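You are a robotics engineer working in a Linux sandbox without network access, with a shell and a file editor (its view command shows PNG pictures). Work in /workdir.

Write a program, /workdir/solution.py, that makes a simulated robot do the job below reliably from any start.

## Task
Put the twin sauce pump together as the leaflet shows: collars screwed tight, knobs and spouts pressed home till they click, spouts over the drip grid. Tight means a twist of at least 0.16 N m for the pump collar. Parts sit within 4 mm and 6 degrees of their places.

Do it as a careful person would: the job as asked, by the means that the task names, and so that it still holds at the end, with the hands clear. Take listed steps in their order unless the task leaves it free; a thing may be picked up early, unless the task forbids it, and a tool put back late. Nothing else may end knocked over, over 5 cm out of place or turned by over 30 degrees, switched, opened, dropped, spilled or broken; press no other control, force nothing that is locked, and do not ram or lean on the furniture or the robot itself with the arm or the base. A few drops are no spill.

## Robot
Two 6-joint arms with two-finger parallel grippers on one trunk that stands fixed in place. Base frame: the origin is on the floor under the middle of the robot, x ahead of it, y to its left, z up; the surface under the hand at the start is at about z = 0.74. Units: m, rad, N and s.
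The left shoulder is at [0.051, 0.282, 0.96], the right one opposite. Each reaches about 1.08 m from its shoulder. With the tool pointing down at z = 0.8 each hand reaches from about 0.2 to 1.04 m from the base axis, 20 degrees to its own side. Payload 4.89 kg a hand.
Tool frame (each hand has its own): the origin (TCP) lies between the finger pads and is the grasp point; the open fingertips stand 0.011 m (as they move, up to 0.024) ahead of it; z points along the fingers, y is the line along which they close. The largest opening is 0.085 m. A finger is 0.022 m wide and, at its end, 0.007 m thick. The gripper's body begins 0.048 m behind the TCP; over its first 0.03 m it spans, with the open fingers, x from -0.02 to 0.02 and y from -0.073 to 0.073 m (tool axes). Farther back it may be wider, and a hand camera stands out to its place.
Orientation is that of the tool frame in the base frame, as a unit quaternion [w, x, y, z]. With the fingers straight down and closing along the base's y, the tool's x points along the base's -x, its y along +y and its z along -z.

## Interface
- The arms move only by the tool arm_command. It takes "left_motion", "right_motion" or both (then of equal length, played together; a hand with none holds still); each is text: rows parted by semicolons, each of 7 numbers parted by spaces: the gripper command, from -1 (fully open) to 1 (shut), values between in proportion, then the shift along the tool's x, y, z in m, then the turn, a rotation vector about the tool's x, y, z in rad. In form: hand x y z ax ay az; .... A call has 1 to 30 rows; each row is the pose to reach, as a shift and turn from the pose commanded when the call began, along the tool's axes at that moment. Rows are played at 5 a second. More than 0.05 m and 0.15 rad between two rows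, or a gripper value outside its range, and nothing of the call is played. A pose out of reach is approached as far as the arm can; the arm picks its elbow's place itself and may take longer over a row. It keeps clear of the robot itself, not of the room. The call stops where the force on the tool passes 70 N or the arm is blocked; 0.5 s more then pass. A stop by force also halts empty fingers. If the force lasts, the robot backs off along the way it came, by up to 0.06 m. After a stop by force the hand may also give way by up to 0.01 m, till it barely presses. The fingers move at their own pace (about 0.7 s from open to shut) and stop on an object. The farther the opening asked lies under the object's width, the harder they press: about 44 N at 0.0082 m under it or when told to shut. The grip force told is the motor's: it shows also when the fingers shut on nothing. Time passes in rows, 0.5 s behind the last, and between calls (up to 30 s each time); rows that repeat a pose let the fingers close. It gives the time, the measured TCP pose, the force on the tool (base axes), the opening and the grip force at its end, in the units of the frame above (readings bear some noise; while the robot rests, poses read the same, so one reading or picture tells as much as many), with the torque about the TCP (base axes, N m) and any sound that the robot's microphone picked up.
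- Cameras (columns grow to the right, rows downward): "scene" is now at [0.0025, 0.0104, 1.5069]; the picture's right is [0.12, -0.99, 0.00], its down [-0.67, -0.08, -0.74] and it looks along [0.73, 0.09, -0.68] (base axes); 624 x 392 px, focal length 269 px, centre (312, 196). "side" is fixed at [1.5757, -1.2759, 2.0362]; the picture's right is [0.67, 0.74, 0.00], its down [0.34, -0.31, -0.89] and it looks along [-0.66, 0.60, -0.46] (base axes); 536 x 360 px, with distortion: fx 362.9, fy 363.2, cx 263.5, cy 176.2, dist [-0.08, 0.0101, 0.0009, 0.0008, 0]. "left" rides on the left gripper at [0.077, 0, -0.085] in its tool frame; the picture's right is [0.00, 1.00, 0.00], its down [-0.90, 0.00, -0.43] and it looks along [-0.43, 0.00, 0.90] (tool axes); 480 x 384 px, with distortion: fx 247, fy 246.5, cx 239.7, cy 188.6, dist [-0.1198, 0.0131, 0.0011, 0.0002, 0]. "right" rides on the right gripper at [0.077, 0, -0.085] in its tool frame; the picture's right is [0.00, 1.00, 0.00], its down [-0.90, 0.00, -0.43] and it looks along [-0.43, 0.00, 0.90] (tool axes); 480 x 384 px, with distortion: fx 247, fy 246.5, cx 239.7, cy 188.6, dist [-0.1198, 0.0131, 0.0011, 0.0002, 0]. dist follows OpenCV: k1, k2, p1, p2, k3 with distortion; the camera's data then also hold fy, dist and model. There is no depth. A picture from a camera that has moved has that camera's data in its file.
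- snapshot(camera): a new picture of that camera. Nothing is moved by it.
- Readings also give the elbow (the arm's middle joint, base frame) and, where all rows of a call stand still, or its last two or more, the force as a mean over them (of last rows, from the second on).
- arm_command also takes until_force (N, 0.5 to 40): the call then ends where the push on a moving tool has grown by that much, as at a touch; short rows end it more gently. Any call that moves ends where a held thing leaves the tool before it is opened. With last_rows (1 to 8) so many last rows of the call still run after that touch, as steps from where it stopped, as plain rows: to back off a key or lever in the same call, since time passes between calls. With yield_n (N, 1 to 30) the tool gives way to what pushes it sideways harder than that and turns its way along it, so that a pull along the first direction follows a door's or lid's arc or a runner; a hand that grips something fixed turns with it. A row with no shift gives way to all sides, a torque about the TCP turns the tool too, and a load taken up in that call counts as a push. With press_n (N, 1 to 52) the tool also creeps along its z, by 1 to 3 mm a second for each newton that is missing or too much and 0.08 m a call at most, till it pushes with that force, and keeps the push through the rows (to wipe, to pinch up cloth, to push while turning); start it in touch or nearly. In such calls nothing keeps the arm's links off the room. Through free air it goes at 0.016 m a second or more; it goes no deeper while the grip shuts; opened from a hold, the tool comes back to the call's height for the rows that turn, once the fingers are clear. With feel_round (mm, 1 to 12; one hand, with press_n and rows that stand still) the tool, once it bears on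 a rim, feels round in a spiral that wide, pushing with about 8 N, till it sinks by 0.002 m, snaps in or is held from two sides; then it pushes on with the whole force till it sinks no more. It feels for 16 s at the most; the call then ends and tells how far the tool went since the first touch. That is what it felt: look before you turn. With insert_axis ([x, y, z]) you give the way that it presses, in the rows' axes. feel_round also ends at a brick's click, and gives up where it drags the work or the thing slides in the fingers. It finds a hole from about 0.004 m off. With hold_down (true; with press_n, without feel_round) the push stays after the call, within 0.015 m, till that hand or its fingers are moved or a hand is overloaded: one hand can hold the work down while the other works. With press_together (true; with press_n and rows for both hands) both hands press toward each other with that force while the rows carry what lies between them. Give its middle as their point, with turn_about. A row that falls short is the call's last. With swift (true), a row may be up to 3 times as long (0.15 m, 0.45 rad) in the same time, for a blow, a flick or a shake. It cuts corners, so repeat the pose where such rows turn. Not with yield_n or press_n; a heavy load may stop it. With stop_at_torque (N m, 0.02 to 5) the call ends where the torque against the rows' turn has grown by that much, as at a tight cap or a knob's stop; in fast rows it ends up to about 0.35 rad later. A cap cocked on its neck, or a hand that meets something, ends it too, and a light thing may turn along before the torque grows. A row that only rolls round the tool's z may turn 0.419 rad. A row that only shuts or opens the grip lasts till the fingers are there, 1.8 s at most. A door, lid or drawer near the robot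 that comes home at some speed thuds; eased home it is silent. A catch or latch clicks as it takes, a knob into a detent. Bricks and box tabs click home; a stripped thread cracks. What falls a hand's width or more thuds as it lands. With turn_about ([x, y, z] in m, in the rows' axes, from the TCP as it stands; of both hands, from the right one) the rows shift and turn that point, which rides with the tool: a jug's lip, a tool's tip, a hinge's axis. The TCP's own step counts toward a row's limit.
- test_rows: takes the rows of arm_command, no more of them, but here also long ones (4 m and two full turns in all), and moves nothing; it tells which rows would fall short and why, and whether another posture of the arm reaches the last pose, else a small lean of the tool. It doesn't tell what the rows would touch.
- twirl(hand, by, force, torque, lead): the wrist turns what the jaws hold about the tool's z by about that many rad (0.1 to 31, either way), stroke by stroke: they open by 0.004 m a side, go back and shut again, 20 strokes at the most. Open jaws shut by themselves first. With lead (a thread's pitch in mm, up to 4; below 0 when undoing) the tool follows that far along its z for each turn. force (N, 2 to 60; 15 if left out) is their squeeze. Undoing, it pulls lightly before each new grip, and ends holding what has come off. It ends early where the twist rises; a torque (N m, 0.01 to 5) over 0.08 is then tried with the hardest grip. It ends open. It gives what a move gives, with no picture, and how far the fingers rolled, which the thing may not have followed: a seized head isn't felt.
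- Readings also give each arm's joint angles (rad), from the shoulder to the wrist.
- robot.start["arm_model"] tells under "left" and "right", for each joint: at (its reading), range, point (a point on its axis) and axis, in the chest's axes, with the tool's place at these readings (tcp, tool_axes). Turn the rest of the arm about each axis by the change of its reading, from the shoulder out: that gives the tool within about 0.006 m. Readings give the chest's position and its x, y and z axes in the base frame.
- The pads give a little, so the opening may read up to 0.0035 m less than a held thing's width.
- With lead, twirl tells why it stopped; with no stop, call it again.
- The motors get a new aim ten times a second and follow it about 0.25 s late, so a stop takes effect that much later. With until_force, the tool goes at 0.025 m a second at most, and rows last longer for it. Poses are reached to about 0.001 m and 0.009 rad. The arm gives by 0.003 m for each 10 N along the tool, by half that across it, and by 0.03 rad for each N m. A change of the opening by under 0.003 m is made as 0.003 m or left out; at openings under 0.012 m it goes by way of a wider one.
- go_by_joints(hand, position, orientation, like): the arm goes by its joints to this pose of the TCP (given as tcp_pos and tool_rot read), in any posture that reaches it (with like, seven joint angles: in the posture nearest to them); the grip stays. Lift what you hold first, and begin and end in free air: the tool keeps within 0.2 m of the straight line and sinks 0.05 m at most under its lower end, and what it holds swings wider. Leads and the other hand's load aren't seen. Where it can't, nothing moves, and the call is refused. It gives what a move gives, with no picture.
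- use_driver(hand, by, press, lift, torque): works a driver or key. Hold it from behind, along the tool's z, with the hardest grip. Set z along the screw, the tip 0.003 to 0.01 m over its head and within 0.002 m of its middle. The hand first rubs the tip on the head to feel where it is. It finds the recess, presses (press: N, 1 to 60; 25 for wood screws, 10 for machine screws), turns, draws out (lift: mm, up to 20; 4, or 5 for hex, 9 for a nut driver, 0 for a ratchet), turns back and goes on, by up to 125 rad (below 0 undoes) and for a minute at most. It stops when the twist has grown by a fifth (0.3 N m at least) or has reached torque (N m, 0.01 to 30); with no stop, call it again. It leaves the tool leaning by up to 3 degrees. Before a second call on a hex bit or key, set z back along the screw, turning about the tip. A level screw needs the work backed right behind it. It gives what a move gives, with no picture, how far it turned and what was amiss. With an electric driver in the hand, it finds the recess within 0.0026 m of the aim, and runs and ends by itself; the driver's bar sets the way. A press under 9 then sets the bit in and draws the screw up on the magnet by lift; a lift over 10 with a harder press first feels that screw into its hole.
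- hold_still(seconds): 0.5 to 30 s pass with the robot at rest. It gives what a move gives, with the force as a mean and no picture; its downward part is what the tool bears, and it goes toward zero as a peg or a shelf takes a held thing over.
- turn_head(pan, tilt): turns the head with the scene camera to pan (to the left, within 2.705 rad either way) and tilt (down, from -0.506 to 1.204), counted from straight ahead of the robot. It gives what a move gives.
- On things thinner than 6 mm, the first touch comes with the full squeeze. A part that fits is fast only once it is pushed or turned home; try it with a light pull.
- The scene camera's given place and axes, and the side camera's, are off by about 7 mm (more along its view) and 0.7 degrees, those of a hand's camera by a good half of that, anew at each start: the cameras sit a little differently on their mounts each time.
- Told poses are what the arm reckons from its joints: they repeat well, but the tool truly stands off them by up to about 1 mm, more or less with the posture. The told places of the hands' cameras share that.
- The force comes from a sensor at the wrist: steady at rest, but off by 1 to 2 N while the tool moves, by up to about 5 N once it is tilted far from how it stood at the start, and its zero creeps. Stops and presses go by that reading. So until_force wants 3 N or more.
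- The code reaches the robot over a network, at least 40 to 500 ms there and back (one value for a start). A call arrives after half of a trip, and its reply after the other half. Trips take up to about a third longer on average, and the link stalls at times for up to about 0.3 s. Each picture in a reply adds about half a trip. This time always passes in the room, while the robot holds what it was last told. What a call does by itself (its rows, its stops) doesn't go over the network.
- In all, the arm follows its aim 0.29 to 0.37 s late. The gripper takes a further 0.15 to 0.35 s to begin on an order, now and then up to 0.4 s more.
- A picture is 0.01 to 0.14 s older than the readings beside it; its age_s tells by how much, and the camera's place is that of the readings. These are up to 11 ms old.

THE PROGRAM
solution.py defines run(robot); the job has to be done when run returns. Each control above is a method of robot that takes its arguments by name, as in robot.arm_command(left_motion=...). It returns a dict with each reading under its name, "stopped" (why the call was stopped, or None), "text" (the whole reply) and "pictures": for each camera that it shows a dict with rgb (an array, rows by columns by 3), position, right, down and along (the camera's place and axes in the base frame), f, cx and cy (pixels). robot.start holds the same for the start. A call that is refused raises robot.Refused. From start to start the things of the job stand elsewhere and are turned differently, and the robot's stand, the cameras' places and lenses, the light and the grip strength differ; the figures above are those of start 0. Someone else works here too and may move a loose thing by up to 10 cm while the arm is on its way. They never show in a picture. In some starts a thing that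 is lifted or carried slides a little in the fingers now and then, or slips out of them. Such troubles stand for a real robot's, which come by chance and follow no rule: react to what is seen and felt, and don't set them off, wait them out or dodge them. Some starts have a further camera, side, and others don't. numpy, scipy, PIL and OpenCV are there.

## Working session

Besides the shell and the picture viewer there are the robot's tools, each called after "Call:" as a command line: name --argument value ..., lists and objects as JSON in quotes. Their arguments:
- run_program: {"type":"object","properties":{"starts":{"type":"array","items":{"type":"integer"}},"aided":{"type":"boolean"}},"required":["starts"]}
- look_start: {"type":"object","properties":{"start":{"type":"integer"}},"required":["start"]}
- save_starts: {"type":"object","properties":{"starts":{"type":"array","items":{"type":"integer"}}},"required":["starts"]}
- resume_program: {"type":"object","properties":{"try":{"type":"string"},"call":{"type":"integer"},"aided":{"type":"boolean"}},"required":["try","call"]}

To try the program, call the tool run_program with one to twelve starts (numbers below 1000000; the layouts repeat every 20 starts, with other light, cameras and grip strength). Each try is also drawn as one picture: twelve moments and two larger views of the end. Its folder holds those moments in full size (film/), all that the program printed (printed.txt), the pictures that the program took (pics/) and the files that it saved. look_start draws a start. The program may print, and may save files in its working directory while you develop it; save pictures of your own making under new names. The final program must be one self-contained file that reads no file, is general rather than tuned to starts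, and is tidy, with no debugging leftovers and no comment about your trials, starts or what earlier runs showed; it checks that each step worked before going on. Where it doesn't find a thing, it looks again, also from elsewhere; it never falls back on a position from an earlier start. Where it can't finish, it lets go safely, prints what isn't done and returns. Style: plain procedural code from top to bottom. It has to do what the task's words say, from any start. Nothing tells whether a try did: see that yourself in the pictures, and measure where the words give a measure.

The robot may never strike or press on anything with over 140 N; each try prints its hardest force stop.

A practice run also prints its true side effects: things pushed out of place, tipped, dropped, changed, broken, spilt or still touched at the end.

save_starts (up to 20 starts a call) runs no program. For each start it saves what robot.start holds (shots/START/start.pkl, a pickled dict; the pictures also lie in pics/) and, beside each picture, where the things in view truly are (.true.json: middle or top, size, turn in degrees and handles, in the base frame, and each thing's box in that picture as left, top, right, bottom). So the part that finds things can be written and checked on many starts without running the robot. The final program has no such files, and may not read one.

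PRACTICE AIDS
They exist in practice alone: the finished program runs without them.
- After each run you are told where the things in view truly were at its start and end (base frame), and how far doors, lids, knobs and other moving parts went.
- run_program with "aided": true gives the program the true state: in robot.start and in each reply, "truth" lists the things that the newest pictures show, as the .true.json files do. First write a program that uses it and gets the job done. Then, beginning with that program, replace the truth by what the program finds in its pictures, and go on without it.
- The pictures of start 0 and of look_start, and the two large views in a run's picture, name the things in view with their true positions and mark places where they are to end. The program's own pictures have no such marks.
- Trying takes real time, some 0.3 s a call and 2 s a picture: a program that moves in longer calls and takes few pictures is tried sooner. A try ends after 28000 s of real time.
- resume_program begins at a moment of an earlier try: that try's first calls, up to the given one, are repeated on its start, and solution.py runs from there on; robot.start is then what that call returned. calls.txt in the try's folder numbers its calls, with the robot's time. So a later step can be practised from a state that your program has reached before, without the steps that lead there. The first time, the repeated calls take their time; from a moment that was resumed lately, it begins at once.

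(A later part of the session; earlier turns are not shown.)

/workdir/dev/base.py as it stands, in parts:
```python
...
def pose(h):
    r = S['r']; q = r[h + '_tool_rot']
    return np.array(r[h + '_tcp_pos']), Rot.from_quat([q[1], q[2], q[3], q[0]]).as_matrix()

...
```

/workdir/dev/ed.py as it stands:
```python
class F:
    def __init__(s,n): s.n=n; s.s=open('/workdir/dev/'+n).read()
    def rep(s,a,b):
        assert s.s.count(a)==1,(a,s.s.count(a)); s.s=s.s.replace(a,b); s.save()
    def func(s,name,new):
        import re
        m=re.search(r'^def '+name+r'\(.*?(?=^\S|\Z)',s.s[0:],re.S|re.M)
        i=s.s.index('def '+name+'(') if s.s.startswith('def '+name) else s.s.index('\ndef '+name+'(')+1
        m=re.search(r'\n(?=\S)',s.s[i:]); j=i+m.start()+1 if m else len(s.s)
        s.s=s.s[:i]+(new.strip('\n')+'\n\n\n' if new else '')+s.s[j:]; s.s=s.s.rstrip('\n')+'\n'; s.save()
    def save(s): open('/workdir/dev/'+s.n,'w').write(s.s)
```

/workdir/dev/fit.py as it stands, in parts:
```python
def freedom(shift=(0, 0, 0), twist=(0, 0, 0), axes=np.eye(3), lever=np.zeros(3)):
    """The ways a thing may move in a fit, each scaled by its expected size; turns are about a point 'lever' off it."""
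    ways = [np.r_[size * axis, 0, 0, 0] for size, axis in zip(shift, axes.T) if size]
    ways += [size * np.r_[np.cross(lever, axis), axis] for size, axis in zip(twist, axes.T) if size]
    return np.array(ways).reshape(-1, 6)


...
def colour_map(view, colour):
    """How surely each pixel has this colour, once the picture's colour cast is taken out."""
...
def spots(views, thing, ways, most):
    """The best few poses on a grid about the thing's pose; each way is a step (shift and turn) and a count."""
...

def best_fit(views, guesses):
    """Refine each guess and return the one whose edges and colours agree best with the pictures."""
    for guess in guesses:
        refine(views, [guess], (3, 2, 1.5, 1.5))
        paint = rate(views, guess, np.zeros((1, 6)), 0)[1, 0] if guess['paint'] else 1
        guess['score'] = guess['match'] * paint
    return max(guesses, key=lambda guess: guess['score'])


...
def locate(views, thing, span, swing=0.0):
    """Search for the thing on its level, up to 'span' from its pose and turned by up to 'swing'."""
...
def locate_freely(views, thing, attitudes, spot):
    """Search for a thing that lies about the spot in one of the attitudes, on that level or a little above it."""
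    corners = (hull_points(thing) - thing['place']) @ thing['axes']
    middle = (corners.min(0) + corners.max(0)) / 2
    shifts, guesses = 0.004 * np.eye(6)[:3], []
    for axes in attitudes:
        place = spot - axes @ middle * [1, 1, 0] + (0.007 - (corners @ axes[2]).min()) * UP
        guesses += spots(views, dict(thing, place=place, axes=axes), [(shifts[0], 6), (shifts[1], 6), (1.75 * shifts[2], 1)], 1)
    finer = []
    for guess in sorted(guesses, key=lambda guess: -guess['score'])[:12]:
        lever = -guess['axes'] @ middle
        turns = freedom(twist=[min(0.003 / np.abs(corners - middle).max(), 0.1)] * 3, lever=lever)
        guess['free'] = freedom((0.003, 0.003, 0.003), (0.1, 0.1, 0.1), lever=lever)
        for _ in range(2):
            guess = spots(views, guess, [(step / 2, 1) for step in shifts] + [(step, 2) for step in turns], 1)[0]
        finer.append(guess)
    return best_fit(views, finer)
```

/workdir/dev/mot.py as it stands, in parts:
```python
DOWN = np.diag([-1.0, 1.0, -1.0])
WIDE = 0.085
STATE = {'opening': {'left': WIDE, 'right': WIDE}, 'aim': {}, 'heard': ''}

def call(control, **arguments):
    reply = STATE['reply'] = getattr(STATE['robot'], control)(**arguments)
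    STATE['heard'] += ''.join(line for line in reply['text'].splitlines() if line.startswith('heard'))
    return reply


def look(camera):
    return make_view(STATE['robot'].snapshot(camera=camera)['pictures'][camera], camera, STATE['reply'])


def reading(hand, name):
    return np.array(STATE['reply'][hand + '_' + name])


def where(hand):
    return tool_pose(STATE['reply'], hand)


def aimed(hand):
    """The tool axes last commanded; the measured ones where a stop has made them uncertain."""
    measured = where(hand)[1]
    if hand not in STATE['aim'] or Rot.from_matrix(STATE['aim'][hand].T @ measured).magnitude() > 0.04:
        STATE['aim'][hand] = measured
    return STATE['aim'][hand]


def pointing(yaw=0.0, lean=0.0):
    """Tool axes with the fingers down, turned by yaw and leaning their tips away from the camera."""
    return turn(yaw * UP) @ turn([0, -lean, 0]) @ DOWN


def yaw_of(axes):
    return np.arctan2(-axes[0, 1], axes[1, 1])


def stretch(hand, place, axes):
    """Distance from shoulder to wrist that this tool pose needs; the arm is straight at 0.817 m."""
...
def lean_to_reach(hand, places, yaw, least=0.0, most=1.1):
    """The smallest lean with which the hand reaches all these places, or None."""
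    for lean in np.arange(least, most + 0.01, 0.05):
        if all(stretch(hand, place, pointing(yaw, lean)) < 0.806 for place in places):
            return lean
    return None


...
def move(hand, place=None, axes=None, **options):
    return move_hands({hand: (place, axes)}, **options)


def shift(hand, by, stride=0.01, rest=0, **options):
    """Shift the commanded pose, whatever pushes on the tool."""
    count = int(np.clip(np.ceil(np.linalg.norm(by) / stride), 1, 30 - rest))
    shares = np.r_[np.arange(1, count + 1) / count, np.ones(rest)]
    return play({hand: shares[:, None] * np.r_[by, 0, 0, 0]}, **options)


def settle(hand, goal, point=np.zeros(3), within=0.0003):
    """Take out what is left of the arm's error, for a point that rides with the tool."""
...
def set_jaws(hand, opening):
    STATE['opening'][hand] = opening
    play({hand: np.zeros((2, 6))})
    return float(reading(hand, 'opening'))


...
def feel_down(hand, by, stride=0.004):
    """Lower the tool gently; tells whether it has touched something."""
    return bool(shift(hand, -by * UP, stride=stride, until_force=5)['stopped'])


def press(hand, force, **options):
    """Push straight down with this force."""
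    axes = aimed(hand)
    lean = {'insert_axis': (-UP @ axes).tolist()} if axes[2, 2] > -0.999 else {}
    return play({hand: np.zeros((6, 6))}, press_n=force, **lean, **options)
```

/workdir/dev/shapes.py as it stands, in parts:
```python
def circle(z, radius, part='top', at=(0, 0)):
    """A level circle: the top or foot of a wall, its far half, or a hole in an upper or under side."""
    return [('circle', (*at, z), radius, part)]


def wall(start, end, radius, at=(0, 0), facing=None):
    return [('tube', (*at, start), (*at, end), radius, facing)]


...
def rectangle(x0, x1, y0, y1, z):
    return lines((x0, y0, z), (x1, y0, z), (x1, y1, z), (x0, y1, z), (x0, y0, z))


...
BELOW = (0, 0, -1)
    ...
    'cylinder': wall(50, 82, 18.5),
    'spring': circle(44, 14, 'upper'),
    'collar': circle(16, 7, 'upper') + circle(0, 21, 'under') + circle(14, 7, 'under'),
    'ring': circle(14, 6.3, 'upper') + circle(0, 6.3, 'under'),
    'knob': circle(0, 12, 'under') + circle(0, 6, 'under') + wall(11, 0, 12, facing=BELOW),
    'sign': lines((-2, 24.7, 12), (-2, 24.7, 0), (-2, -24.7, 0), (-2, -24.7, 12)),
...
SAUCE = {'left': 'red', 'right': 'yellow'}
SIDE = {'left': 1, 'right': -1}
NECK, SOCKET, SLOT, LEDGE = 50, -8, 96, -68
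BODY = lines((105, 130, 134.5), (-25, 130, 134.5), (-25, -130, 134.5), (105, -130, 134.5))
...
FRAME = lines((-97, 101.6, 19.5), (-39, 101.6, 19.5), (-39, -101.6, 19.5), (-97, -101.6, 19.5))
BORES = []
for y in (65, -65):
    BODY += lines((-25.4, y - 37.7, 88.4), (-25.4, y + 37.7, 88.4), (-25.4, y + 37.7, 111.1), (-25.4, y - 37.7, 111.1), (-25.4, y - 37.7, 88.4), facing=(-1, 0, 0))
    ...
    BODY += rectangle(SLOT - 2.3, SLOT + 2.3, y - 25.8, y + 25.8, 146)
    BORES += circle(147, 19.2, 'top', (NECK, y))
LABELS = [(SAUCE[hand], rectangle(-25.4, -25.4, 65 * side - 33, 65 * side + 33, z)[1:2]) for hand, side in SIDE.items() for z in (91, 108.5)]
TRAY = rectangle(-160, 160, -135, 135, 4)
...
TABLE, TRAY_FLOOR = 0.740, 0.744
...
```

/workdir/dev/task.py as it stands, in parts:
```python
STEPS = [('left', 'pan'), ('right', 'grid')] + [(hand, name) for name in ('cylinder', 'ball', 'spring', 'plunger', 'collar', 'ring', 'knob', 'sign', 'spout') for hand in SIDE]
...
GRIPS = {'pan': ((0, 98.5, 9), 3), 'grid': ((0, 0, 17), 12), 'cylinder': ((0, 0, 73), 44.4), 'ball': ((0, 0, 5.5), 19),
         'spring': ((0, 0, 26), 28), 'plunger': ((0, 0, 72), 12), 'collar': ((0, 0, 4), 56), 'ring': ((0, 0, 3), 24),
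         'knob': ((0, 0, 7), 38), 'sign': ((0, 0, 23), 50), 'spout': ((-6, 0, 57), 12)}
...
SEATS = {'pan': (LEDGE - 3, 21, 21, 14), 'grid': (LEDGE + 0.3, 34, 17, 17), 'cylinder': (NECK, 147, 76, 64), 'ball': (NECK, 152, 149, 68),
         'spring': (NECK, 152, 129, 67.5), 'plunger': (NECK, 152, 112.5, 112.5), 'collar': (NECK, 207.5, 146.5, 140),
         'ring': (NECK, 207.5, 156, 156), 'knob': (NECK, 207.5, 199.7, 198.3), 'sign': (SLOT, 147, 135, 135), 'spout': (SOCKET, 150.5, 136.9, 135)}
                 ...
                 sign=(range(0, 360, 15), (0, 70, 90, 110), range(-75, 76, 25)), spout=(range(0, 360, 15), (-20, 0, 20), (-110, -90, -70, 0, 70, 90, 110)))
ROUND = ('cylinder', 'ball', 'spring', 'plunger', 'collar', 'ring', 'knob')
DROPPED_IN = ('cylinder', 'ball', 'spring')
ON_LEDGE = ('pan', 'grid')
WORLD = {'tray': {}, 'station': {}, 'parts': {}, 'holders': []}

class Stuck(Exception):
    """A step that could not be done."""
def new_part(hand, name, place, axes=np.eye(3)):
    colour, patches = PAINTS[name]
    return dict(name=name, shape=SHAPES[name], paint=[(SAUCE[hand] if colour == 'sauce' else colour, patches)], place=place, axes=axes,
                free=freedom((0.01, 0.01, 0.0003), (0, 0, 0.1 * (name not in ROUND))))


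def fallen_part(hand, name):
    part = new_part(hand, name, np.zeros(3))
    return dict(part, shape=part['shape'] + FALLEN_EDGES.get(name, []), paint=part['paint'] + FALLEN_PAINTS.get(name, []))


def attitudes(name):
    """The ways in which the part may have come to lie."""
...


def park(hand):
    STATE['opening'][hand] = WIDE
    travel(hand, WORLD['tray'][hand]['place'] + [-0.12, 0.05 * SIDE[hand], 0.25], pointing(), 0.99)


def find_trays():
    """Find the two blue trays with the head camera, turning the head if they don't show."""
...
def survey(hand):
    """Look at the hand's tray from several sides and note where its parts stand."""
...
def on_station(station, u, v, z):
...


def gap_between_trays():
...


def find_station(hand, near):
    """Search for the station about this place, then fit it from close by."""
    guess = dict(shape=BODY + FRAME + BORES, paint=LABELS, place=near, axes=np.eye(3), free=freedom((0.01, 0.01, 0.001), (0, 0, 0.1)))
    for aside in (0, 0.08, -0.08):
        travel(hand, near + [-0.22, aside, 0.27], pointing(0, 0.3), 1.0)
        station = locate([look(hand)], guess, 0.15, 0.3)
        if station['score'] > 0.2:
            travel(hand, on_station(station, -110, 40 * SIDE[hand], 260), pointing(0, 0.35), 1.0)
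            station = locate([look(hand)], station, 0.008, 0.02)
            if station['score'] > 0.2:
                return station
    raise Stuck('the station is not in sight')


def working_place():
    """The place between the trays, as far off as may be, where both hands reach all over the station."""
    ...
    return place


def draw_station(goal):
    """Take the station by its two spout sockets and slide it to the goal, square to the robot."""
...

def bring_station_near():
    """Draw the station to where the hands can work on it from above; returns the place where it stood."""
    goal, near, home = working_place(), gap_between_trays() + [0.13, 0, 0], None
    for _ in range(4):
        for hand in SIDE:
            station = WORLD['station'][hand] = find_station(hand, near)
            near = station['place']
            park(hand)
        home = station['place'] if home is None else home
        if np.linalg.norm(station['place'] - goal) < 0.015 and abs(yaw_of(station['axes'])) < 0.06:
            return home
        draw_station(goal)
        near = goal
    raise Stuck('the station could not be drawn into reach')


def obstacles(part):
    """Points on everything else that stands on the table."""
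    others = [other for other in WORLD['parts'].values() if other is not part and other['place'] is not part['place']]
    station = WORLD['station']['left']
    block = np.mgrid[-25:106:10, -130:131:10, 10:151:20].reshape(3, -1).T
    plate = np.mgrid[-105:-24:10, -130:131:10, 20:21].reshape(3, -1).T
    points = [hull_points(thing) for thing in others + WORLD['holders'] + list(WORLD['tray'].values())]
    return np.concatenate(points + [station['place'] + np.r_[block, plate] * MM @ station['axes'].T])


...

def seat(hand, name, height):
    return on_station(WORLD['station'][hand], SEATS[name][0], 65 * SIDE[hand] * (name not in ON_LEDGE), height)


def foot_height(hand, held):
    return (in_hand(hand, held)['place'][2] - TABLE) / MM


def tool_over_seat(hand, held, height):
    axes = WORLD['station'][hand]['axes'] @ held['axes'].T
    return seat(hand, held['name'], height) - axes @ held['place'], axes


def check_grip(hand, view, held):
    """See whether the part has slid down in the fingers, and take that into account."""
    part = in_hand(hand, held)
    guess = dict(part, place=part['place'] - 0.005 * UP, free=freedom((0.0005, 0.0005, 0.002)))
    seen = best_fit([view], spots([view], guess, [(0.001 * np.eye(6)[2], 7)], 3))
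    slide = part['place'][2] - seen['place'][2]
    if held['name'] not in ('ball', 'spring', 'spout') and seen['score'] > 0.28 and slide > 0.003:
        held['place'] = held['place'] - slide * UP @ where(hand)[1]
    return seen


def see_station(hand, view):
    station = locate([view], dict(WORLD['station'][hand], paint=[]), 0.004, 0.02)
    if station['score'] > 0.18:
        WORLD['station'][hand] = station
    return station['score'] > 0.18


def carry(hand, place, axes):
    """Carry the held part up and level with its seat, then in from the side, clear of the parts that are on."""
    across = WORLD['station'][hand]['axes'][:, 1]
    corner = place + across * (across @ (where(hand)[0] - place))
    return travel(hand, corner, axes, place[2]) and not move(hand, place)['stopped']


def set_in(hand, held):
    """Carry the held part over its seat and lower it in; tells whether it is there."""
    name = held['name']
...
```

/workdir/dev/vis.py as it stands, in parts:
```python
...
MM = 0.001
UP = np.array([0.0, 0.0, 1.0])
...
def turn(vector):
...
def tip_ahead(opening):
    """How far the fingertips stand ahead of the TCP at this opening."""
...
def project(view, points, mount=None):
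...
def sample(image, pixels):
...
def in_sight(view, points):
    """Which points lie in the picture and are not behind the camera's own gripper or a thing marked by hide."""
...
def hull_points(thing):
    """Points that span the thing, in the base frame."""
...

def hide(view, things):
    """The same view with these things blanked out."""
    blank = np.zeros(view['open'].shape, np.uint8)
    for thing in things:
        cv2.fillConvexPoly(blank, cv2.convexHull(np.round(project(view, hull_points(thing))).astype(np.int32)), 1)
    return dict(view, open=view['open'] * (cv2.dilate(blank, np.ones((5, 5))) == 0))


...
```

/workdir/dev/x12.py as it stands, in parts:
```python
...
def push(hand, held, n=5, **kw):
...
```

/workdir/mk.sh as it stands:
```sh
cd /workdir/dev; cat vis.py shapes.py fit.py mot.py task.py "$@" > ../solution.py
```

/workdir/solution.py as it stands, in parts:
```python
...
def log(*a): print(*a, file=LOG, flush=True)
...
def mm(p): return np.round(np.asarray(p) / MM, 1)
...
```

```bash
cd /workdir/dev; cat > /tmp/p.py <<'EOF'
import sys; sys.path.insert(0,'/workdir/dev')
from ed import F
s=F('shapes.py')
s.rep("circle(0, 12, 'under') + circle(0, 6, 'under') + wall(11, 0, 12, facing=BELOW)","circle(0, 12.3, 'under') + circle(0, 6.3, 'under') + wall(8, 0, 12.3, facing=BELOW)")
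s.rep("""    'spring': circle(44, 14, 'upper'),""","""    'grid': rectangle(-11, 11, -5.8, 5.8, 32) * 3,
    'spring': circle(44, 14, 'upper'),""")
s.rep("""BORES = []
""","""SOCKET_EDGES = wall(137, 148, 10.3) + circle(134.5, 10.3, 'foot') + circle(150.3, 10.3)
BORES = {hand: circle(147, 19.2, 'top', (NECK, 65 * side)) for hand, side in SIDE.items()}
""")
s.rep("""    BORES += circle(147, 19.2, 'top', (NECK, y))
""","")
f=F('fit.py')
f.rep("[:12]:","[:24]:")
f.rep("""        guess['score'] = guess['match'] * paint
""","""        guess['score'] = guess['match'] * paint * min(guess['count'] / enough, 1)
""")
f.rep("def best_fit(views, guesses):","def best_fit(views, guesses, enough=1):")
f.rep("return best_fit(views, finer)","return best_fit(views, finer, 90)")
m=F('mot.py')
m.func('travel','''def within_reach(hand, place, axes):
    """The place, or one nearer to the robot where the arm is too short for it."""
    for _ in range(30):
        place = place - [0.01 * (stretch(hand, place, axes) > ARM), 0, 0]
    return place


def travel(hand, place, axes, height):
    """Go to the pose by way of this height; tells whether nothing stopped the hand."""
    for corner, facing in ((where(hand)[0], aimed(hand)), (place, axes)):
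        corner = within_reach(hand, np.r_[corner[:2], max(height, corner[2])], facing)
        needed = min(np.linalg.norm(corner - where(hand)[0]), np.linalg.norm(corner - place)) > 0.003
        if needed and move(hand, corner, facing)['stopped']:
            return False
    return not move(hand, place, axes)['stopped']''')
m.rep("< 0.806 for","< ARM for")
m.rep("WIDE = 0.085\n","WIDE, ARM = 0.085, 0.806\n")
t=F('task.py')
t.rep("""ROUND = (""","""# For a part that lies on its side: the height at which it is taken, and the turns about its axis with its width there, in mm.
ALL_ROUND = np.arange(24) * np.pi / 12
WAISTS = {name: (height, [(spin, width) for spin in ALL_ROUND]) for name, height, width in
          (('cylinder', 52, 37), ('spring', 22, 28), ('plunger', 34, 12), ('collar', 16, 56), ('ring', 15, 24), ('knob', 17, 38))}
WAISTS.update(sign=(24, [(0, 50), (np.pi / 2, 4), (-np.pi / 2, 4)]), spout=(45, [(np.pi / 2, 12), (-np.pi / 2, 12)]))
ROUND = (""")
t.rep("""WORLD = {'tray': {}, 'station': {}, 'parts': {}, 'holders': []}""","""MADE_FAST = ('collar', 'knob', 'spout')
# A height that clears everything on the table, and the most that a hand may lean over the station.
CLEAR, LEVEL = 0.99, 1.4
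WORLD = {'tray': {}, 'station': {}, 'parts': {}, 'holders': [], 'fitted': [], 'overviews': {'left': [], 'right': []}}""")
t.rep("pointing(), 0.99)","pointing(), CLEAR)")
t.rep("""def find_station(hand, near):""","""def station_edges():
    \"\"\"The station's edges that no fitted part covers.\"\"\"
    edges = BODY + FRAME * (('left', 'pan') not in WORLD['fitted'])
    return edges + [edge for hand in SIDE for edge in BORES[hand] if (hand, 'cylinder') not in WORLD['fitted']]


def find_station(hand, near):""")
t.rep("shape=BODY + FRAME + BORES,","shape=station_edges(),")
t.func('bring_station_near','''def bring_station_near(near):
    """Draw the station to where the hands can work on it from above, and note where it stood."""
    goal = working_place()
    for _ in range(4):
        for hand in SIDE:
            station = WORLD['station'][hand] = find_station(hand, near)
            near = WORLD.setdefault('home', station['place']) * 0 + station['place']
            park(hand)
        if np.linalg.norm(station['place'] - goal) < 0.015 and abs(yaw_of(station['axes'])) < 0.06:
            return
        draw_station(goal)
        near = goal
    raise Stuck('the station could not be drawn into reach')''')
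t.rep("""            near = WORLD.setdefault('home', station['place']) * 0 + station['place']
""","""            near = station['place']
            WORLD.setdefault('home', near)
""")
i=t.s.index('def obstacles(')
t.s=t.s[:i]+'''def seat(hand, name, height):
    return on_station(WORLD['station'][hand], SEATS[name][0], 65 * SIDE[hand] * (name not in ON_LEDGE), height)


def seated_part(hand, name):
    return new_part(hand, name, seat(hand, name, SEATS[name][3]), WORLD['station'][hand]['axes'])


def other_parts(hand, name):
    return [part for step, part in WORLD['parts'].items() if step != (hand, name)]


def obstacles(hand, name):
    """Points on everything that stands on the table, but for this part."""
    station = WORLD['station'][hand]
    block = np.mgrid[-25:106:10, -130:131:10, 14:135:20].reshape(3, -1).T
    plate = np.mgrid[-105:-24:10, -130:131:10, 13:14].reshape(3, -1).T
    things = other_parts(hand, name) + [seated_part(*step) for step in WORLD['fitted']] + WORLD['holders']
    things += [*WORLD['tray'].values(), dict(station, shape=station_edges())]
    return np.concatenate([hull_points(thing) for thing in things] + [station['place'] + np.r_[block, plate] * MM @ station['axes'].T])


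def clearance(place, axes, opening, points):
    """The least gap between the gripper in this pose and the points."""
    x, y, z = ((points - place) @ axes).T
    back = tip_ahead(opening) - z
    half_width = np.minimum(opening / 2 + 0.008 + 0.45 * np.maximum(back, 0), 0.075)
    fingers = np.max([abs(x) - np.where(back < 0.036, 0.011, 0.02), abs(y) - half_width, -back], 0)
    body = np.max([x - 0.11, -x - 0.045, abs(y) - 0.06, 0.08 - back], 0)
    return min(fingers.min(), body.min())


def clear_of(points, place, axes):
    """The place, raised till the open gripper is clear of the points."""
    while clearance(place, axes, WIDE, points) < 0.01:
        place = place + 0.01 * UP
    return place


def ground(hand, points):
    """The height of what lies under each point: the station's top, its ledge, or the table."""
    station = WORLD['station'][hand]
    u, v, _ = np.moveaxis((points - station['place']) @ station['axes'] / MM, -1, 0)
    return TABLE + np.where((abs(u) < 105) & (abs(v) < 130), np.where(u > -25, 0.1345, 0.017), 0.002)


def behind_station(hand, view, points):
    rays = (points + share * (view['place'] - points) for share in np.arange(0.03, 0.6, 0.03))
    return np.any([ray[..., 2] < ground(hand, ray) for ray in rays], 0)


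def overview(hand):
    """A picture of the hand's tray and the station, always from the same pose."""
    STATE['opening'][hand] = WIDE
    place = gap_between_trays() + [-0.075, 0.17 * SIDE[hand], 0.42]
    travel(hand, place + [0, 0.02 * SIDE[hand], 0], pointing(0, 0.15), CLEAR)
    move(hand, place, rest=2)
    return look(hand)


def changed_spots(hand, name, before, now):
    """The spots where something shows now that was not there before, the likeliest first."""
    x, y = np.meshgrid(np.arange(-0.22, 0.3, 0.002), np.arange(-0.52, 0.52, 0.002), indexing='ij')
    points = gap_between_trays() + np.dstack([x, y, 0 * x])
    points[..., 2] = ground(hand, points) + 0.01
    old, new = (np.log(sample(view['image'], project(view, points)) + 15) for view in (before, now))
    new -= np.median(new - old, axis=(0, 1))
    change = np.maximum(new - cv2.dilate(old, np.ones((3, 3))), cv2.erode(old, np.ones((3, 3))) - new).max(2)
    blue, colour = (sample(colour_map(now, paint), project(now, points)) for paint in ('blue', new_part(hand, name, UP)['paint'][0][0]))
    weight = np.clip(change / 0.15 - 0.5, 0, 1) * (1 - blue) * (0.3 + colour) * in_sight(now, points) * ~behind_station(hand, now, points)
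    size, found = np.ptp(hull_points(new_part(hand, name, UP)), axis=0).max(), []
    while len(found) < 3 and weight.sum() > 3:
        spot = points.reshape(-1, 3)[cv2.GaussianBlur(weight, (0, 0), size / 0.006).argmax()]
        near = np.linalg.norm((points - spot)[..., :2], axis=2) < 0.7 * size + 0.005
        if weight[near].sum() < 3:
            break
        found.append(np.average(points[near], 0, weight[near]))
        weight[near] = 0
    return [np.r_[spot[:2], ground(hand, spot)] for spot in found]


def look_round(hand, name, spot):
    """Pictures of a spot from several sides, with the things blanked out that could be taken for the part."""
    known = other_parts(hand, name) + [seated_part(*step) for step in WORLD['fitted'] if step[1] == name]
    known += [dict(shape=SOCKET_EDGES, place=seat(own, 'spout', 0), axes=np.eye(3)) for own in SIDE if name == 'ball']
    points, views = obstacles(hand, name), []
    for x, y in ((-0.04, 0), (0.05, 0.11), (0.1, 0), (0.05, -0.11)):
        place = clear_of(points, within_reach(hand, spot + [x, y, 0.145], pointing()), pointing())
        travel(hand, within_reach(hand, place, pointing()), pointing(), CLEAR)
        views.append(look(hand))
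    free = [view for view in views if not behind_station(hand, view, spot + 0.01 * UP)]
    return [hide(view, known) for view in free or views]


def stands(part):
    return part['axes'][2, 2] > 0.82


def tidy_pose(hand, part):
    """Of the poses in which the part looks the same, the plainest; a slight tilt counts as none."""
    name, axes = part['name'], part['axes']
    if name in ('spring', 'ring') and axes[2, 2] < -0.5:
        return tidy_pose(hand, dict(part, place=part['place'] + axes[:, 2] * hull_size(part)[2], axes=axes * [1, -1, -1]))
    middle = hull_size(part)[2] / 2
    if name in ROUND:
        tilt = Rot.align_vectors([axes[:, 2]], [UP])[0]
        axes = np.eye(3) if name == 'ball' or tilt.magnitude() < 0.17 else tilt.as_matrix()
    elif stands(part):
        axes = axes * [-1, -1, 1] if name != 'spout' and axes[0, 0] < 0 else axes
        axes = turn(yaw_of(axes) * UP) if axes[2, 2] > (0.9995 if name in ON_LEDGE else 0.995) else axes
    place = part['place'] + middle * (part['axes'][:, 2] - axes[:, 2])
    plain = new_part(hand, name, place, axes)
    return dict(plain if stands(plain) else part, place=place, axes=axes, free=plain['free'], score=part['score'], fallen=True)


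def search_part(hand, name, handled):
    """Look for a part that is not where it was; once handled, it may lie anywhere and in any way."""
    last, STATE['opening'][hand] = WORLD['parts'][hand, name], WIDE
    centre = hull_points(last).mean(0)
    spot = np.r_[centre[:2], ground(hand, centre)]
    views = look_round(hand, name, spot)
    upright = new_part(hand, name, np.r_[last['place'][:2], TRAY_FLOOR], WORLD['tray'][hand]['axes'])
    moved = locate(views, upright, 0.15, 0.3 * (name not in ROUND))
    if not handled and moved['score'] > 0.33:
        return moved
    best = locate_freely(views, fallen_part(hand, name), attitudes(name), spot)
    if best['score'] < 0.33:
        now, earlier, tried = overview(hand), WORLD['overviews'][hand], [spot]
        places = changed_spots(hand, name, earlier[-1], now) + [moved['place']] * (moved['score'] > 0.2)
        places += [seat(hand, name, SEATS[name][2])] * (name in MADE_FAST + ON_LEDGE) + changed_spots(hand, name, earlier[0], now)
        for spot in places:
            if best['score'] < 0.42 and min(np.linalg.norm(spot - other) for other in tried) > 0.015:
                tried.append(spot)
                found = locate_freely(look_round(hand, name, spot), fallen_part(hand, name), attitudes(name), spot)
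                best = max(best, found, key=lambda part: part['score'])
    return tidy_pose(hand, best) if best['score'] > 0.2 else None


def upright_grips(hand, part):
    """Ways to take a standing part as it goes into its seat: fingertip point, spin, lean, width and cost."""
    name = part['name']
    for spin in np.arange(-7, 8) * 0.225 if name in ROUND else [0]:
        for lean in np.arange(0.2 * (name in ON_LEDGE), 0.71, 0.05):
            tips = part['place'] + part['axes'] @ np.maximum(GRIPS[name][0], [-99, -99, 2 + 11 * np.sin(lean)]) * MM
            if stretch(hand, tips + 0.07 * UP, part['axes'] @ pointing(spin, lean)) < ARM:
                yield tips, spin, lean, GRIPS[name][1] * MM, 0.001 * abs(spin) + 0.005 * lean
                break


def lying_grips(hand, part):
    """Ways to take a lying part from above, best so that it stands once the hand is turned level."""
    height, across = WAISTS.get(part['name'], (0, []))
    waist, floor = part['place'] + height * MM * part['axes'][:, 2], hull_points(part)[:, 2].min()
    first = np.arctan2(part['axes'][2, 1], part['axes'][2, 0]) * (part['name'] in ROUND)
    for spin, width in across:
        for lean in np.arange(-20, 37) / 10:
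            axes = part['axes'] @ pointing(first + spin, lean)
            corner = 0.011 * abs(axes[2, 0]) + (width / 2 + 12) * MM * abs(axes[2, 1])
            depth = min(waist[2] - corner - floor + 0.001, 0.012)
            if axes[2, 2] < -0.87 and abs(yaw_of(axes)) < 2.6 and depth > 0 and stretch(hand, waist + 0.05 * UP, axes) < ARM:
                cost = 0.004 * np.arccos(-axes[2, 2]) - 0.3 * depth + 0.01 * (not 0 <= lean <= LEVEL) + 0.005 * (lean < 0)
                yield waist + depth * axes[:, 2], first + spin, lean, width * MM, cost


def plan_grip(hand, part):
    """The grip that takes the part with the most room to spare."""
    points, plans = obstacles(hand, part['name']), []
    for tips, spin, lean, width, cost in upright_grips(hand, part) if stands(part) else lying_grips(hand, part):
        axes = part['axes'] @ pointing(spin, lean)
        place = tips - tip_ahead(width) * axes[:, 2]
        for room in (0.018, 0.01):
            merit = min(clearance(place, axes, width + room, points), 0.004) + 0.2 * room - cost
            plans.append(dict(place=place, axes=axes, tips=tips, spin=spin, lean=lean, width=width, opening=width + room, merit=merit))
    if not plans:
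        raise Stuck(f"the {hand} {part['name']} lies where the hand cannot take it")
    return max(plans, key=lambda plan: plan['merit'])


def spot_part(hand, name):
    """Fit the part in a new picture; tells whether it is still where it was."""
    last = WORLD['parts'][hand, name]
    part = locate([look(hand)], last, 0.008, 0.04 * (name not in ROUND))
    if part['score'] < 0.18 or np.linalg.norm(part['place'] - last['place']) > 0.006:
        return 'fallen' in last
    if not (name == 'spout' and stands(part)):
        WORLD['parts'][hand, name] = part
    return True


def holds(hand, grip):
    return abs(reading(hand, 'opening') - grip['width']) < min(0.004, 0.6 * grip['width'])


def take(hand, name):
    """Pick the part up; returns it with its pose in the tool's frame, or None."""
    grip = plan_grip(hand, WORLD['parts'][hand, name])
    above = np.r_[grip['place'][:2], max(grip['place'][2] + 0.035, TRAY_FLOOR + 0.13)]
    STATE['opening'][hand] = WIDE
    travel(hand, clear_of(obstacles(hand, name), above, grip['axes']), grip['axes'], CLEAR)
    if not spot_part(hand, name):
        return None
    top = hull_points(WORLD['parts'][hand, name])[:, 2].max()
    grip = plan_grip(hand, WORLD['parts'][hand, name])
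    STATE['opening'][hand] = grip['opening']
    travel(hand, np.r_[grip['place'][:2], where(hand)[0][2]], grip['axes'], 0)
    if where(hand)[0][2] > top + 0.07:
        if feel_down(hand, where(hand)[0][2] - top - 0.05, 0.005) or not spot_part(hand, name):
            return None
    part = WORLD['parts'][hand, name]
    grip = plan_grip(hand, part)
    move(hand, np.r_[grip['place'][:2], where(hand)[0][2]], grip['axes'])
    move(hand, grip['place'], stride=0.005, until_force=5)
    if where(hand)[0][2] > grip['place'][2] + 0.003:
        return None
    set_jaws(hand, max(grip['width'] - 0.014, 0))
    if not holds(hand, grip):
        set_jaws(hand, grip['opening'])
        return None
    here, axes = where(hand)
    local = (part['place'] - here) @ axes
    local[1] = (part['place'] - grip['tips']) @ axes[:, 1]
    facing = part['axes'] @ turn(grip['spin'] * UP * (name in ROUND))
    move(hand, here + 0.055 * (part['axes'][:, 2] if stands(part) else UP), stride=0.012)
    ready = stands(part) and (name != 'collar' or grip['lean'] == 0)
    return dict(part, place=local, axes=axes.T @ facing, grip=grip, ready=ready)


def in_hand(hand, held):
    """The held part in the base frame."""
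    here, axes = where(hand)
    return dict(held, place=here + axes @ held['place'], axes=axes @ held['axes'])


def hold_as(hand, held, part):
    """Note that the held part truly hangs in this pose."""
    here, axes = where(hand)
    held.update(place=(part['place'] - here) @ axes, axes=axes.T @ part['axes'])


def foot_height(hand, held):
    return (in_hand(hand, held)['place'][2] - TABLE) / MM


def tool_over_seat(hand, held, height):
    axes = WORLD['station'][hand]['axes'] @ held['axes'].T
    return seat(hand, held['name'], height) - axes @ held['place'], axes


def check_grip(hand, view, held):
    """See whether the part has slid down in the fingers, and take that into account."""
    part = in_hand(hand, held)
    guess = dict(part, place=part['place'] - 0.005 * UP, free=freedom((0.0005, 0.0005, 0.002)))
    seen = best_fit([view], spots([view], guess, [(0.001 * np.eye(6)[2], 7)], 3))
    slide = part['place'][2] - seen['place'][2]
    if seen['score'] > 0.28 and slide > 0.003:
        hold_as(hand, held, dict(part, place=part['place'] - slide * UP))


def check_spout(hand, held):
    """The spout is edge-on to the hand that holds it, so the other hand looks how it hangs over its socket."""
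    other, side = OTHER[hand], SIDE[hand]
    travel(other, on_station(WORLD['station'][other], -50, -50 * side, 245), pointing(1.2 * side, 0.6), 1.0)
    view = look(other)
    park(other)
    station = locate([view], dict(WORLD['station'][other], shape=station_edges(), paint=[]), 0.004, 0.02)
    socket = dict(shape=SOCKET_EDGES, paint=[], place=on_station(station, SOCKET, 65 * side, 0), axes=np.eye(3), free=freedom((0.002, 0, 0.001)))
    offset = best_fit([view], [socket])['place'] - seat(hand, 'spout', 0)
    part, lever = in_hand(hand, held), -0.065 * UP
    guess = dict(fallen_part(hand, 'spout'), paint=[], place=part['place'] + offset - 0.007 * UP, axes=part['axes'],
                 free=freedom((0.003, 0, 0.003), (0, 0.05, 0), part['axes'], lever))
    ways = [(0.001 * np.eye(6)[0], 8), (0.0015 * np.eye(6)[2], 9), (freedom(twist=(0, 0.025, 0), lever=lever)[0], 12)]
    seen = best_fit([view], spots([view], guess, ways, 6))
    if seen['score'] > 0.2:
        hold_as(hand, held, dict(seen, place=seen['place'] - offset))


def see_station(hand, view):
    station = locate([view], dict(WORLD['station'][hand], shape=station_edges(), paint=[]), 0.004, 0.02)
    if station['score'] > 0.18:
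        WORLD['station'][hand] = station
    return station['score'] > 0.18


def carry(hand, place, axes):
    """Carry the held part up and level with its seat, then in from the side, clear of the parts that are on."""
    station, here = WORLD['station'][hand], where(hand)[0]
    aside = station['axes'][:, 1] @ (here - station['place'])
    if aside * SIDE[hand] < 0.19 and here[0] > place[0] + 0.05 or aside * SIDE[hand] < 0.19 and len(WORLD['fitted']) > 1:
        return travel(hand, place, axes, place[2] + (TABLE + 0.235 - seat(hand, 'knob', 0)[2]) * 0 + 0.06)
    corner = place + station['axes'][:, 1] * (station['axes'][:, 1] @ (here - place))
    return travel(hand, corner, axes, place[2]) and not move(hand, place)['stopped']


def lower_in(hand, held, spiral):
    """Lower the held part into its seat, feeling round for the way in if it meets a rim; tells whether it is in."""
    name = held['name']
    _, entry, rest, _ = SEATS[name]
    beyond, deep_enough = 4 * (name not in DROPPED_IN), rest + (4 if name == 'knob' else 8.5)
    move(hand, *tool_over_seat(hand, held, entry + 25))
    if not move(hand, *tool_over_seat(hand, held, entry + 10), stride=0.005, until_force=5)['stopped']:
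        settle(hand, seat(hand, name, entry + 10), held['place'])
        feel_down(hand, (entry + 10 - rest + beyond) * MM)
    if foot_height(hand, held) > deep_enough and holds(hand, held['grip']):
        press(hand, 8, feel_round=spiral)
        if foot_height(hand, held) > deep_enough:
            feel_down(hand, (foot_height(hand, held) - rest + beyond) * MM)
    if foot_height(hand, held) < deep_enough and holds(hand, held['grip']):
        return True
    shift(hand, (entry + 25 - foot_height(hand, held)) * MM * UP)
    return False


def let_go(hand, away=0.04 * UP):
    set_jaws(hand, min(float(reading(hand, 'opening')) + 0.009, WIDE))
    move(hand, where(hand)[0] + away, stride=0.015)


def put_back(hand, held):
    """Put the part down where it was taken from, if the hand still holds it."""
    if holds(hand, held['grip']):
        travel(hand, held['grip']['place'] + 0.05 * UP, held['grip']['axes'], CLEAR + 0.06)
        feel_down(hand, 0.05)
        let_go(hand)


def set_in(hand, held):
    """Carry the held part over its seat and lower it in; tells whether it is there. If not, it is put back."""
    name = held['name']
    if holds(hand, held['grip']):
        carry(hand, held)
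    for spiral in (4, 7, 10):
        if not holds(hand, held['grip']):
            return False
        view = look(hand)
        if name not in ON_LEDGE and not see_station(hand, hide(view, [in_hand(hand, held)])):
            put_back(hand, held)
            bring_station_near(WORLD['station'][hand]['place'])
            return False
        if name == 'spout':
            check_spout(hand, held)
        elif name not in ('ball', 'spring'):
            check_grip(hand, view, held)
        if lower_in(hand, held, spiral):
            return True
    put_back(hand, held)
    return False


def set_down(hand, held):
    """Stand the held part on the station's top, a spout in its socket, so that it can be taken anew."""
    station, lean = WORLD['station'][hand], held['grip']['lean']
    yaw, turning_place = yaw_of(station['axes']), on_station(station, -40, 0, 285)
    axes = pointing(yaw, min(lean, LEVEL)) if lean >= 0 else pointing(1.3 * SIDE[hand])
    travel(hand, turning_place, pointing(yaw), turning_place[2])
    move(hand, turning_place, axes)
    if held['name'] == 'spout' and 0 < lean <= LEVEL:
        crosswise = dict(held, axes=held['axes'] @ turn(held['grip']['spin'] * UP))
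        down = any(holds(hand, held['grip']) and lower_in(hand, crosswise, spiral) for spiral in (7, 10, 12))
    else:
        corners = hull_points(in_hand(hand, held))
        foot = np.r_[(corners.min(0) + corners.max(0))[:2] / 2, corners[:, 2].min()]
        move(hand, where(hand)[0] + on_station(station, 8, 0, 160) - foot, stride=0.02)
        down = holds(hand, held['grip']) and feel_down(hand, 0.04)
    if down:
        WORLD['parts'][hand, held['name']] = in_hand(hand, held)
        let_go(hand, -0.045 * axes[:, 2])
    move(hand, np.r_[where(hand)[0][:2], turning_place[2]])
    move(hand, turning_place, pointing(yaw))
    put_back(hand, held)


def press_home(hand, forces):
    """Press harder and harder till the part clicks."""
    for force in forces:
        if 'snap' not in STATE['heard']:
            press(hand, force)
    press(hand, 2)
    return 'snap' in STATE['heard']


def press_knob(hand):
    """Press the knob home with the tips of the shut fingers."""
    STATE['opening'][hand] = 0.012
    move(hand, seat(hand, 'knob', SEATS['knob'][2] + 24 + 12) + tip_ahead(0.012) * UP, pointing(), rest=4)
    clicked = feel_down(hand, 0.017) and press_home(hand, (25, 35, 44, 52))
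    shift(hand, 0.025 * UP)
    return clicked


def press_spout(hand, held):
    """Press the spout home, with a new grip if it has slid in the fingers."""
    station = WORLD['station'][hand]
    place = seat(hand, 'spout', SEATS['spout'][2]) + station['axes'] @ GRIPS['spout'][0] * MM + tip_ahead(0.012) * UP
    if np.linalg.norm(place - where(hand)[0]) > 0.006 and 'snap' not in STATE['heard']:
        set_jaws(hand, 0.024)
        move(hand, place, pointing(yaw_of(station['axes'])), stride=0.005, until_force=5)
        set_jaws(hand, 0)
    return holds(hand, held['grip']) and press_home(hand, (14, 20, 27, 35, 42))


def fingertips_at(hand, u, z):
    """The pose in which the open fingertips stand side by side before the station, ready to push."""
    station = WORLD['station'][hand]
    axes = pointing(yaw_of(station['axes']), 0.3)
    return on_station(station, u - 10.5, 0, z) - tip_ahead(WIDE) * axes[:, 2], axes


def nudge_pan(hand):
    """The pan rests on the front rim of its frame: push it back till it drops in."""
    STATE['opening'][hand] = WIDE
    move(hand, *fingertips_at(hand, LEDGE - 42, 60), rest=2)
    if not move(hand, *fingertips_at(hand, LEDGE - 37, 28), stride=0.005, until_force=5)['stopped']:
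        move(hand, *fingertips_at(hand, LEDGE - 26.5, 28), stride=0.001, until_force=4)
    move(hand, *fingertips_at(hand, LEDGE - 37, 28), stride=0.005)


def screw_collar(hand):
    """Turn the collar down its thread till the twist tells that it is tight."""
    start = where(hand)[0][2]
    for _ in range(3):
        reply = call('twirl', hand=hand, by=16, force=20, torque=0.25, lead=3)
        STATE['aim'].pop(hand, None)
        STATE['opening'][hand] = float(reading(hand, 'opening'))
        if 'rose to the torque' in (reply['stopped'] or '') and start - where(hand)[0][2] > 0.002:
            return
    raise Stuck(f'the {hand} collar does not get tight')


def seen_in_bore(hand, name):
    """Look down the cylinder: the ball shows as a disc on its floor, and the spring hides the floor's edge."""
    axes = pointing(yaw_of(WORLD['station'][hand]['axes']) + SIDE[hand])
    travel(hand, seat(hand, name, 185) - 0.077 * axes[:, 0], axes, TABLE + 0.185)
    view = look(hand)
    ball, floor = (locate([view], dict(shape=shape, paint=[], place=seat(hand, name, 68), axes=np.eye(3), free=freedom((0.002, 0.002, 0))), span)['score']
                   for shape, span in ((circle(9, 9.4), 0.008), (circle(0, 15.3), 0.005)))
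    return {'cylinder': floor > 0.42, 'ball': ball > 0.36, 'spring': floor < 0.48}[name]


def seated(hand, name):
    """Look whether the part sits in its place."""
    STATE['opening'][hand] = WIDE
    if name in DROPPED_IN:
        return seen_in_bore(hand, name)
    station, part = WORLD['station'][hand], seated_part(hand, name)
    if name in ON_LEDGE:
        travel(hand, on_station(station, -115, 0, 125), pointing(yaw_of(station['axes']), 0.3), 0)
    else:
        axes = pointing(-1.0 * SIDE[hand])
        travel(hand, seat(hand, name, 245) + 0.02 * axes[:, 0], axes, TABLE + 0.245)
    if name == 'plunger':
        part.update(shape=wall(45, 93, 5.9) + circle(95, 4.9), paint=[])
    part['free'] = freedom((0.002, 0.002, 0.001), (0.02, 0.02, 0.03 * (name not in ROUND)))
    return locate([look(hand)], part, 0.003)['score'] > 0.25


def finish(hand, held):
    """Make the part fast where the leaflet says so and let go; tells whether it is home."""
    name = held['name']
    if name == 'collar':
        screw_collar(hand)
    fast = name != 'spout' or press_spout(hand, held)
    let_go(hand)
    if name == 'pan':
        nudge_pan(hand)
    if name == 'knob':
        return press_knob(hand)
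    return fast if name in MADE_FAST else seated(hand, name)


def fit_part(hand, name):
    """Fetch one part and fit it; one that has been moved, has fallen or sits askew is searched for and taken again."""
    WORLD['overviews'][hand][1:] = [overview(hand)]
    handled = False
    for _ in range(8):
        held = take(hand, name)
        STATE['heard'], handled = '', handled or held is not None
        delivered = held is not None and held['ready'] and set_in(hand, held)
        if delivered and finish(hand, held):
            return
        if held is not None and not held['ready']:
            set_down(hand, held)
        elif held is not None and not delivered and name not in MADE_FAST + ON_LEDGE:
            travel(hand, seat(hand, name, 255), pointing(), CLEAR)
            if seated(hand, name):
                return
        part = search_part(hand, name, handled)
        if delivered and name not in MADE_FAST and (part is None or in_place(hand, part)):
            return
        if part is None:
            raise Stuck(f'the {hand} {name} is not to be found')
        WORLD['parts'][hand, name] = part
    raise Stuck(f'the {hand} {name} could not be brought to its place')


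def in_place(hand, part):
    home = seated_part(hand, part['name'])
    return np.linalg.norm(part['place'] - home['place']) < 0.004 and part['axes'][2, 2] > 0.997


def push_station_back():
    """Push the station back to where it stood, with both fingertips on the front edge of its plate."""
    hand = 'right'
    for _ in range(3):
        way = (WORLD['home'] - WORLD['station'][hand]['place']) * [1, 1, 0]
        if np.linalg.norm(way) < 0.03:
            return
        place, axes = fingertips_at(hand, -105 - 14, 7)
        travel(hand, place + 0.04 * UP, axes, CLEAR)
        if not move(hand, place, stride=0.005, until_force=5)['stopped']:
            move(hand, place + [0.014, 0, 0], stride=0.004)
            move(hand, place + [0.014, 0, 0] + way, stride=0.008)
        shift(hand, np.array([-0.04, 0, 0.02]))
        WORLD['station'][hand] = find_station(hand, WORLD['home'])
        park(hand)
    raise Stuck('the station is not back in its place')


def assemble():
    find_trays()
    for hand in SIDE:
        survey(hand)
    bring_station_near(gap_between_trays() + [0.13, 0, 0])
    for hand, name in STEPS:
        fit_part(hand, name)
        del WORLD['parts'][hand, name]
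        WORLD['fitted'].append((hand, name))
        park(hand)


def clear_away():
    """Set down what a hand may still hold, bring the hands clear and leave the station where it stood."""
    for hand in WORLD['tray']:
        if reading(hand, 'finger_force') > 10:
            feel_down(hand, 0.3, 0.01)
            let_go(hand)
        park(hand)
    if len(WORLD['station']) == 2:
        push_station_back()


def run(robot):
    STATE.update(robot=robot, reply=robot.start)
    for stage in (assemble, clear_away):
        try:
            stage()
        except (Stuck, robot.Refused) as trouble:
            print(f'Stopped: {trouble}.')
    left_to_do = [f'{hand} {name}' for hand, name in STEPS if (hand, name) not in WORLD['fitted']]
    print('Not fitted: ' + ', '.join(left_to_do) if left_to_do else 'All parts are fitted.')
'''
t.save()
t.func('carry','''def carry(hand, held):
    """Carry the held part up and level with its seat, then in from the side; from near the station, high over it."""
    place, axes = tool_over_seat(hand, held, SEATS[held['name']][1] + 25)
    across = WORLD['station'][hand]['axes'][:, 1]
    aside = across @ (where(hand)[0] - place)
    if held['name'] not in ON_LEDGE and aside * SIDE[hand] < 0.12:
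        travel(hand, place, axes, tool_over_seat(hand, held, 240)[0][2])
    elif travel(hand, place + aside * across, axes, place[2]):
        move(hand, place)''')
s.rep("SIDE = {'left': 1, 'right': -1}\n","SIDE, OTHER = {'left': 1, 'right': -1}, {'left': 'right', 'right': 'left'}\n")
v=F('vis.py')
v.rep("def hide(view, things):",'''def hull_size(thing):
    return np.ptp((hull_points(thing) - thing['place']) @ thing['axes'], axis=0)


def hide(view, things):''')
t.rep("np.ptp(hull_points(new_part(hand, name, UP)), axis=0).max()","hull_size(new_part(hand, name, UP)).max()")
EOF
python /tmp/p.py; cd ..; sh mk.sh; python -c "import solution"; python -m pyflakes solution.py 2>&1 | head
```

```text
python3.13: No module named pyflakes
```

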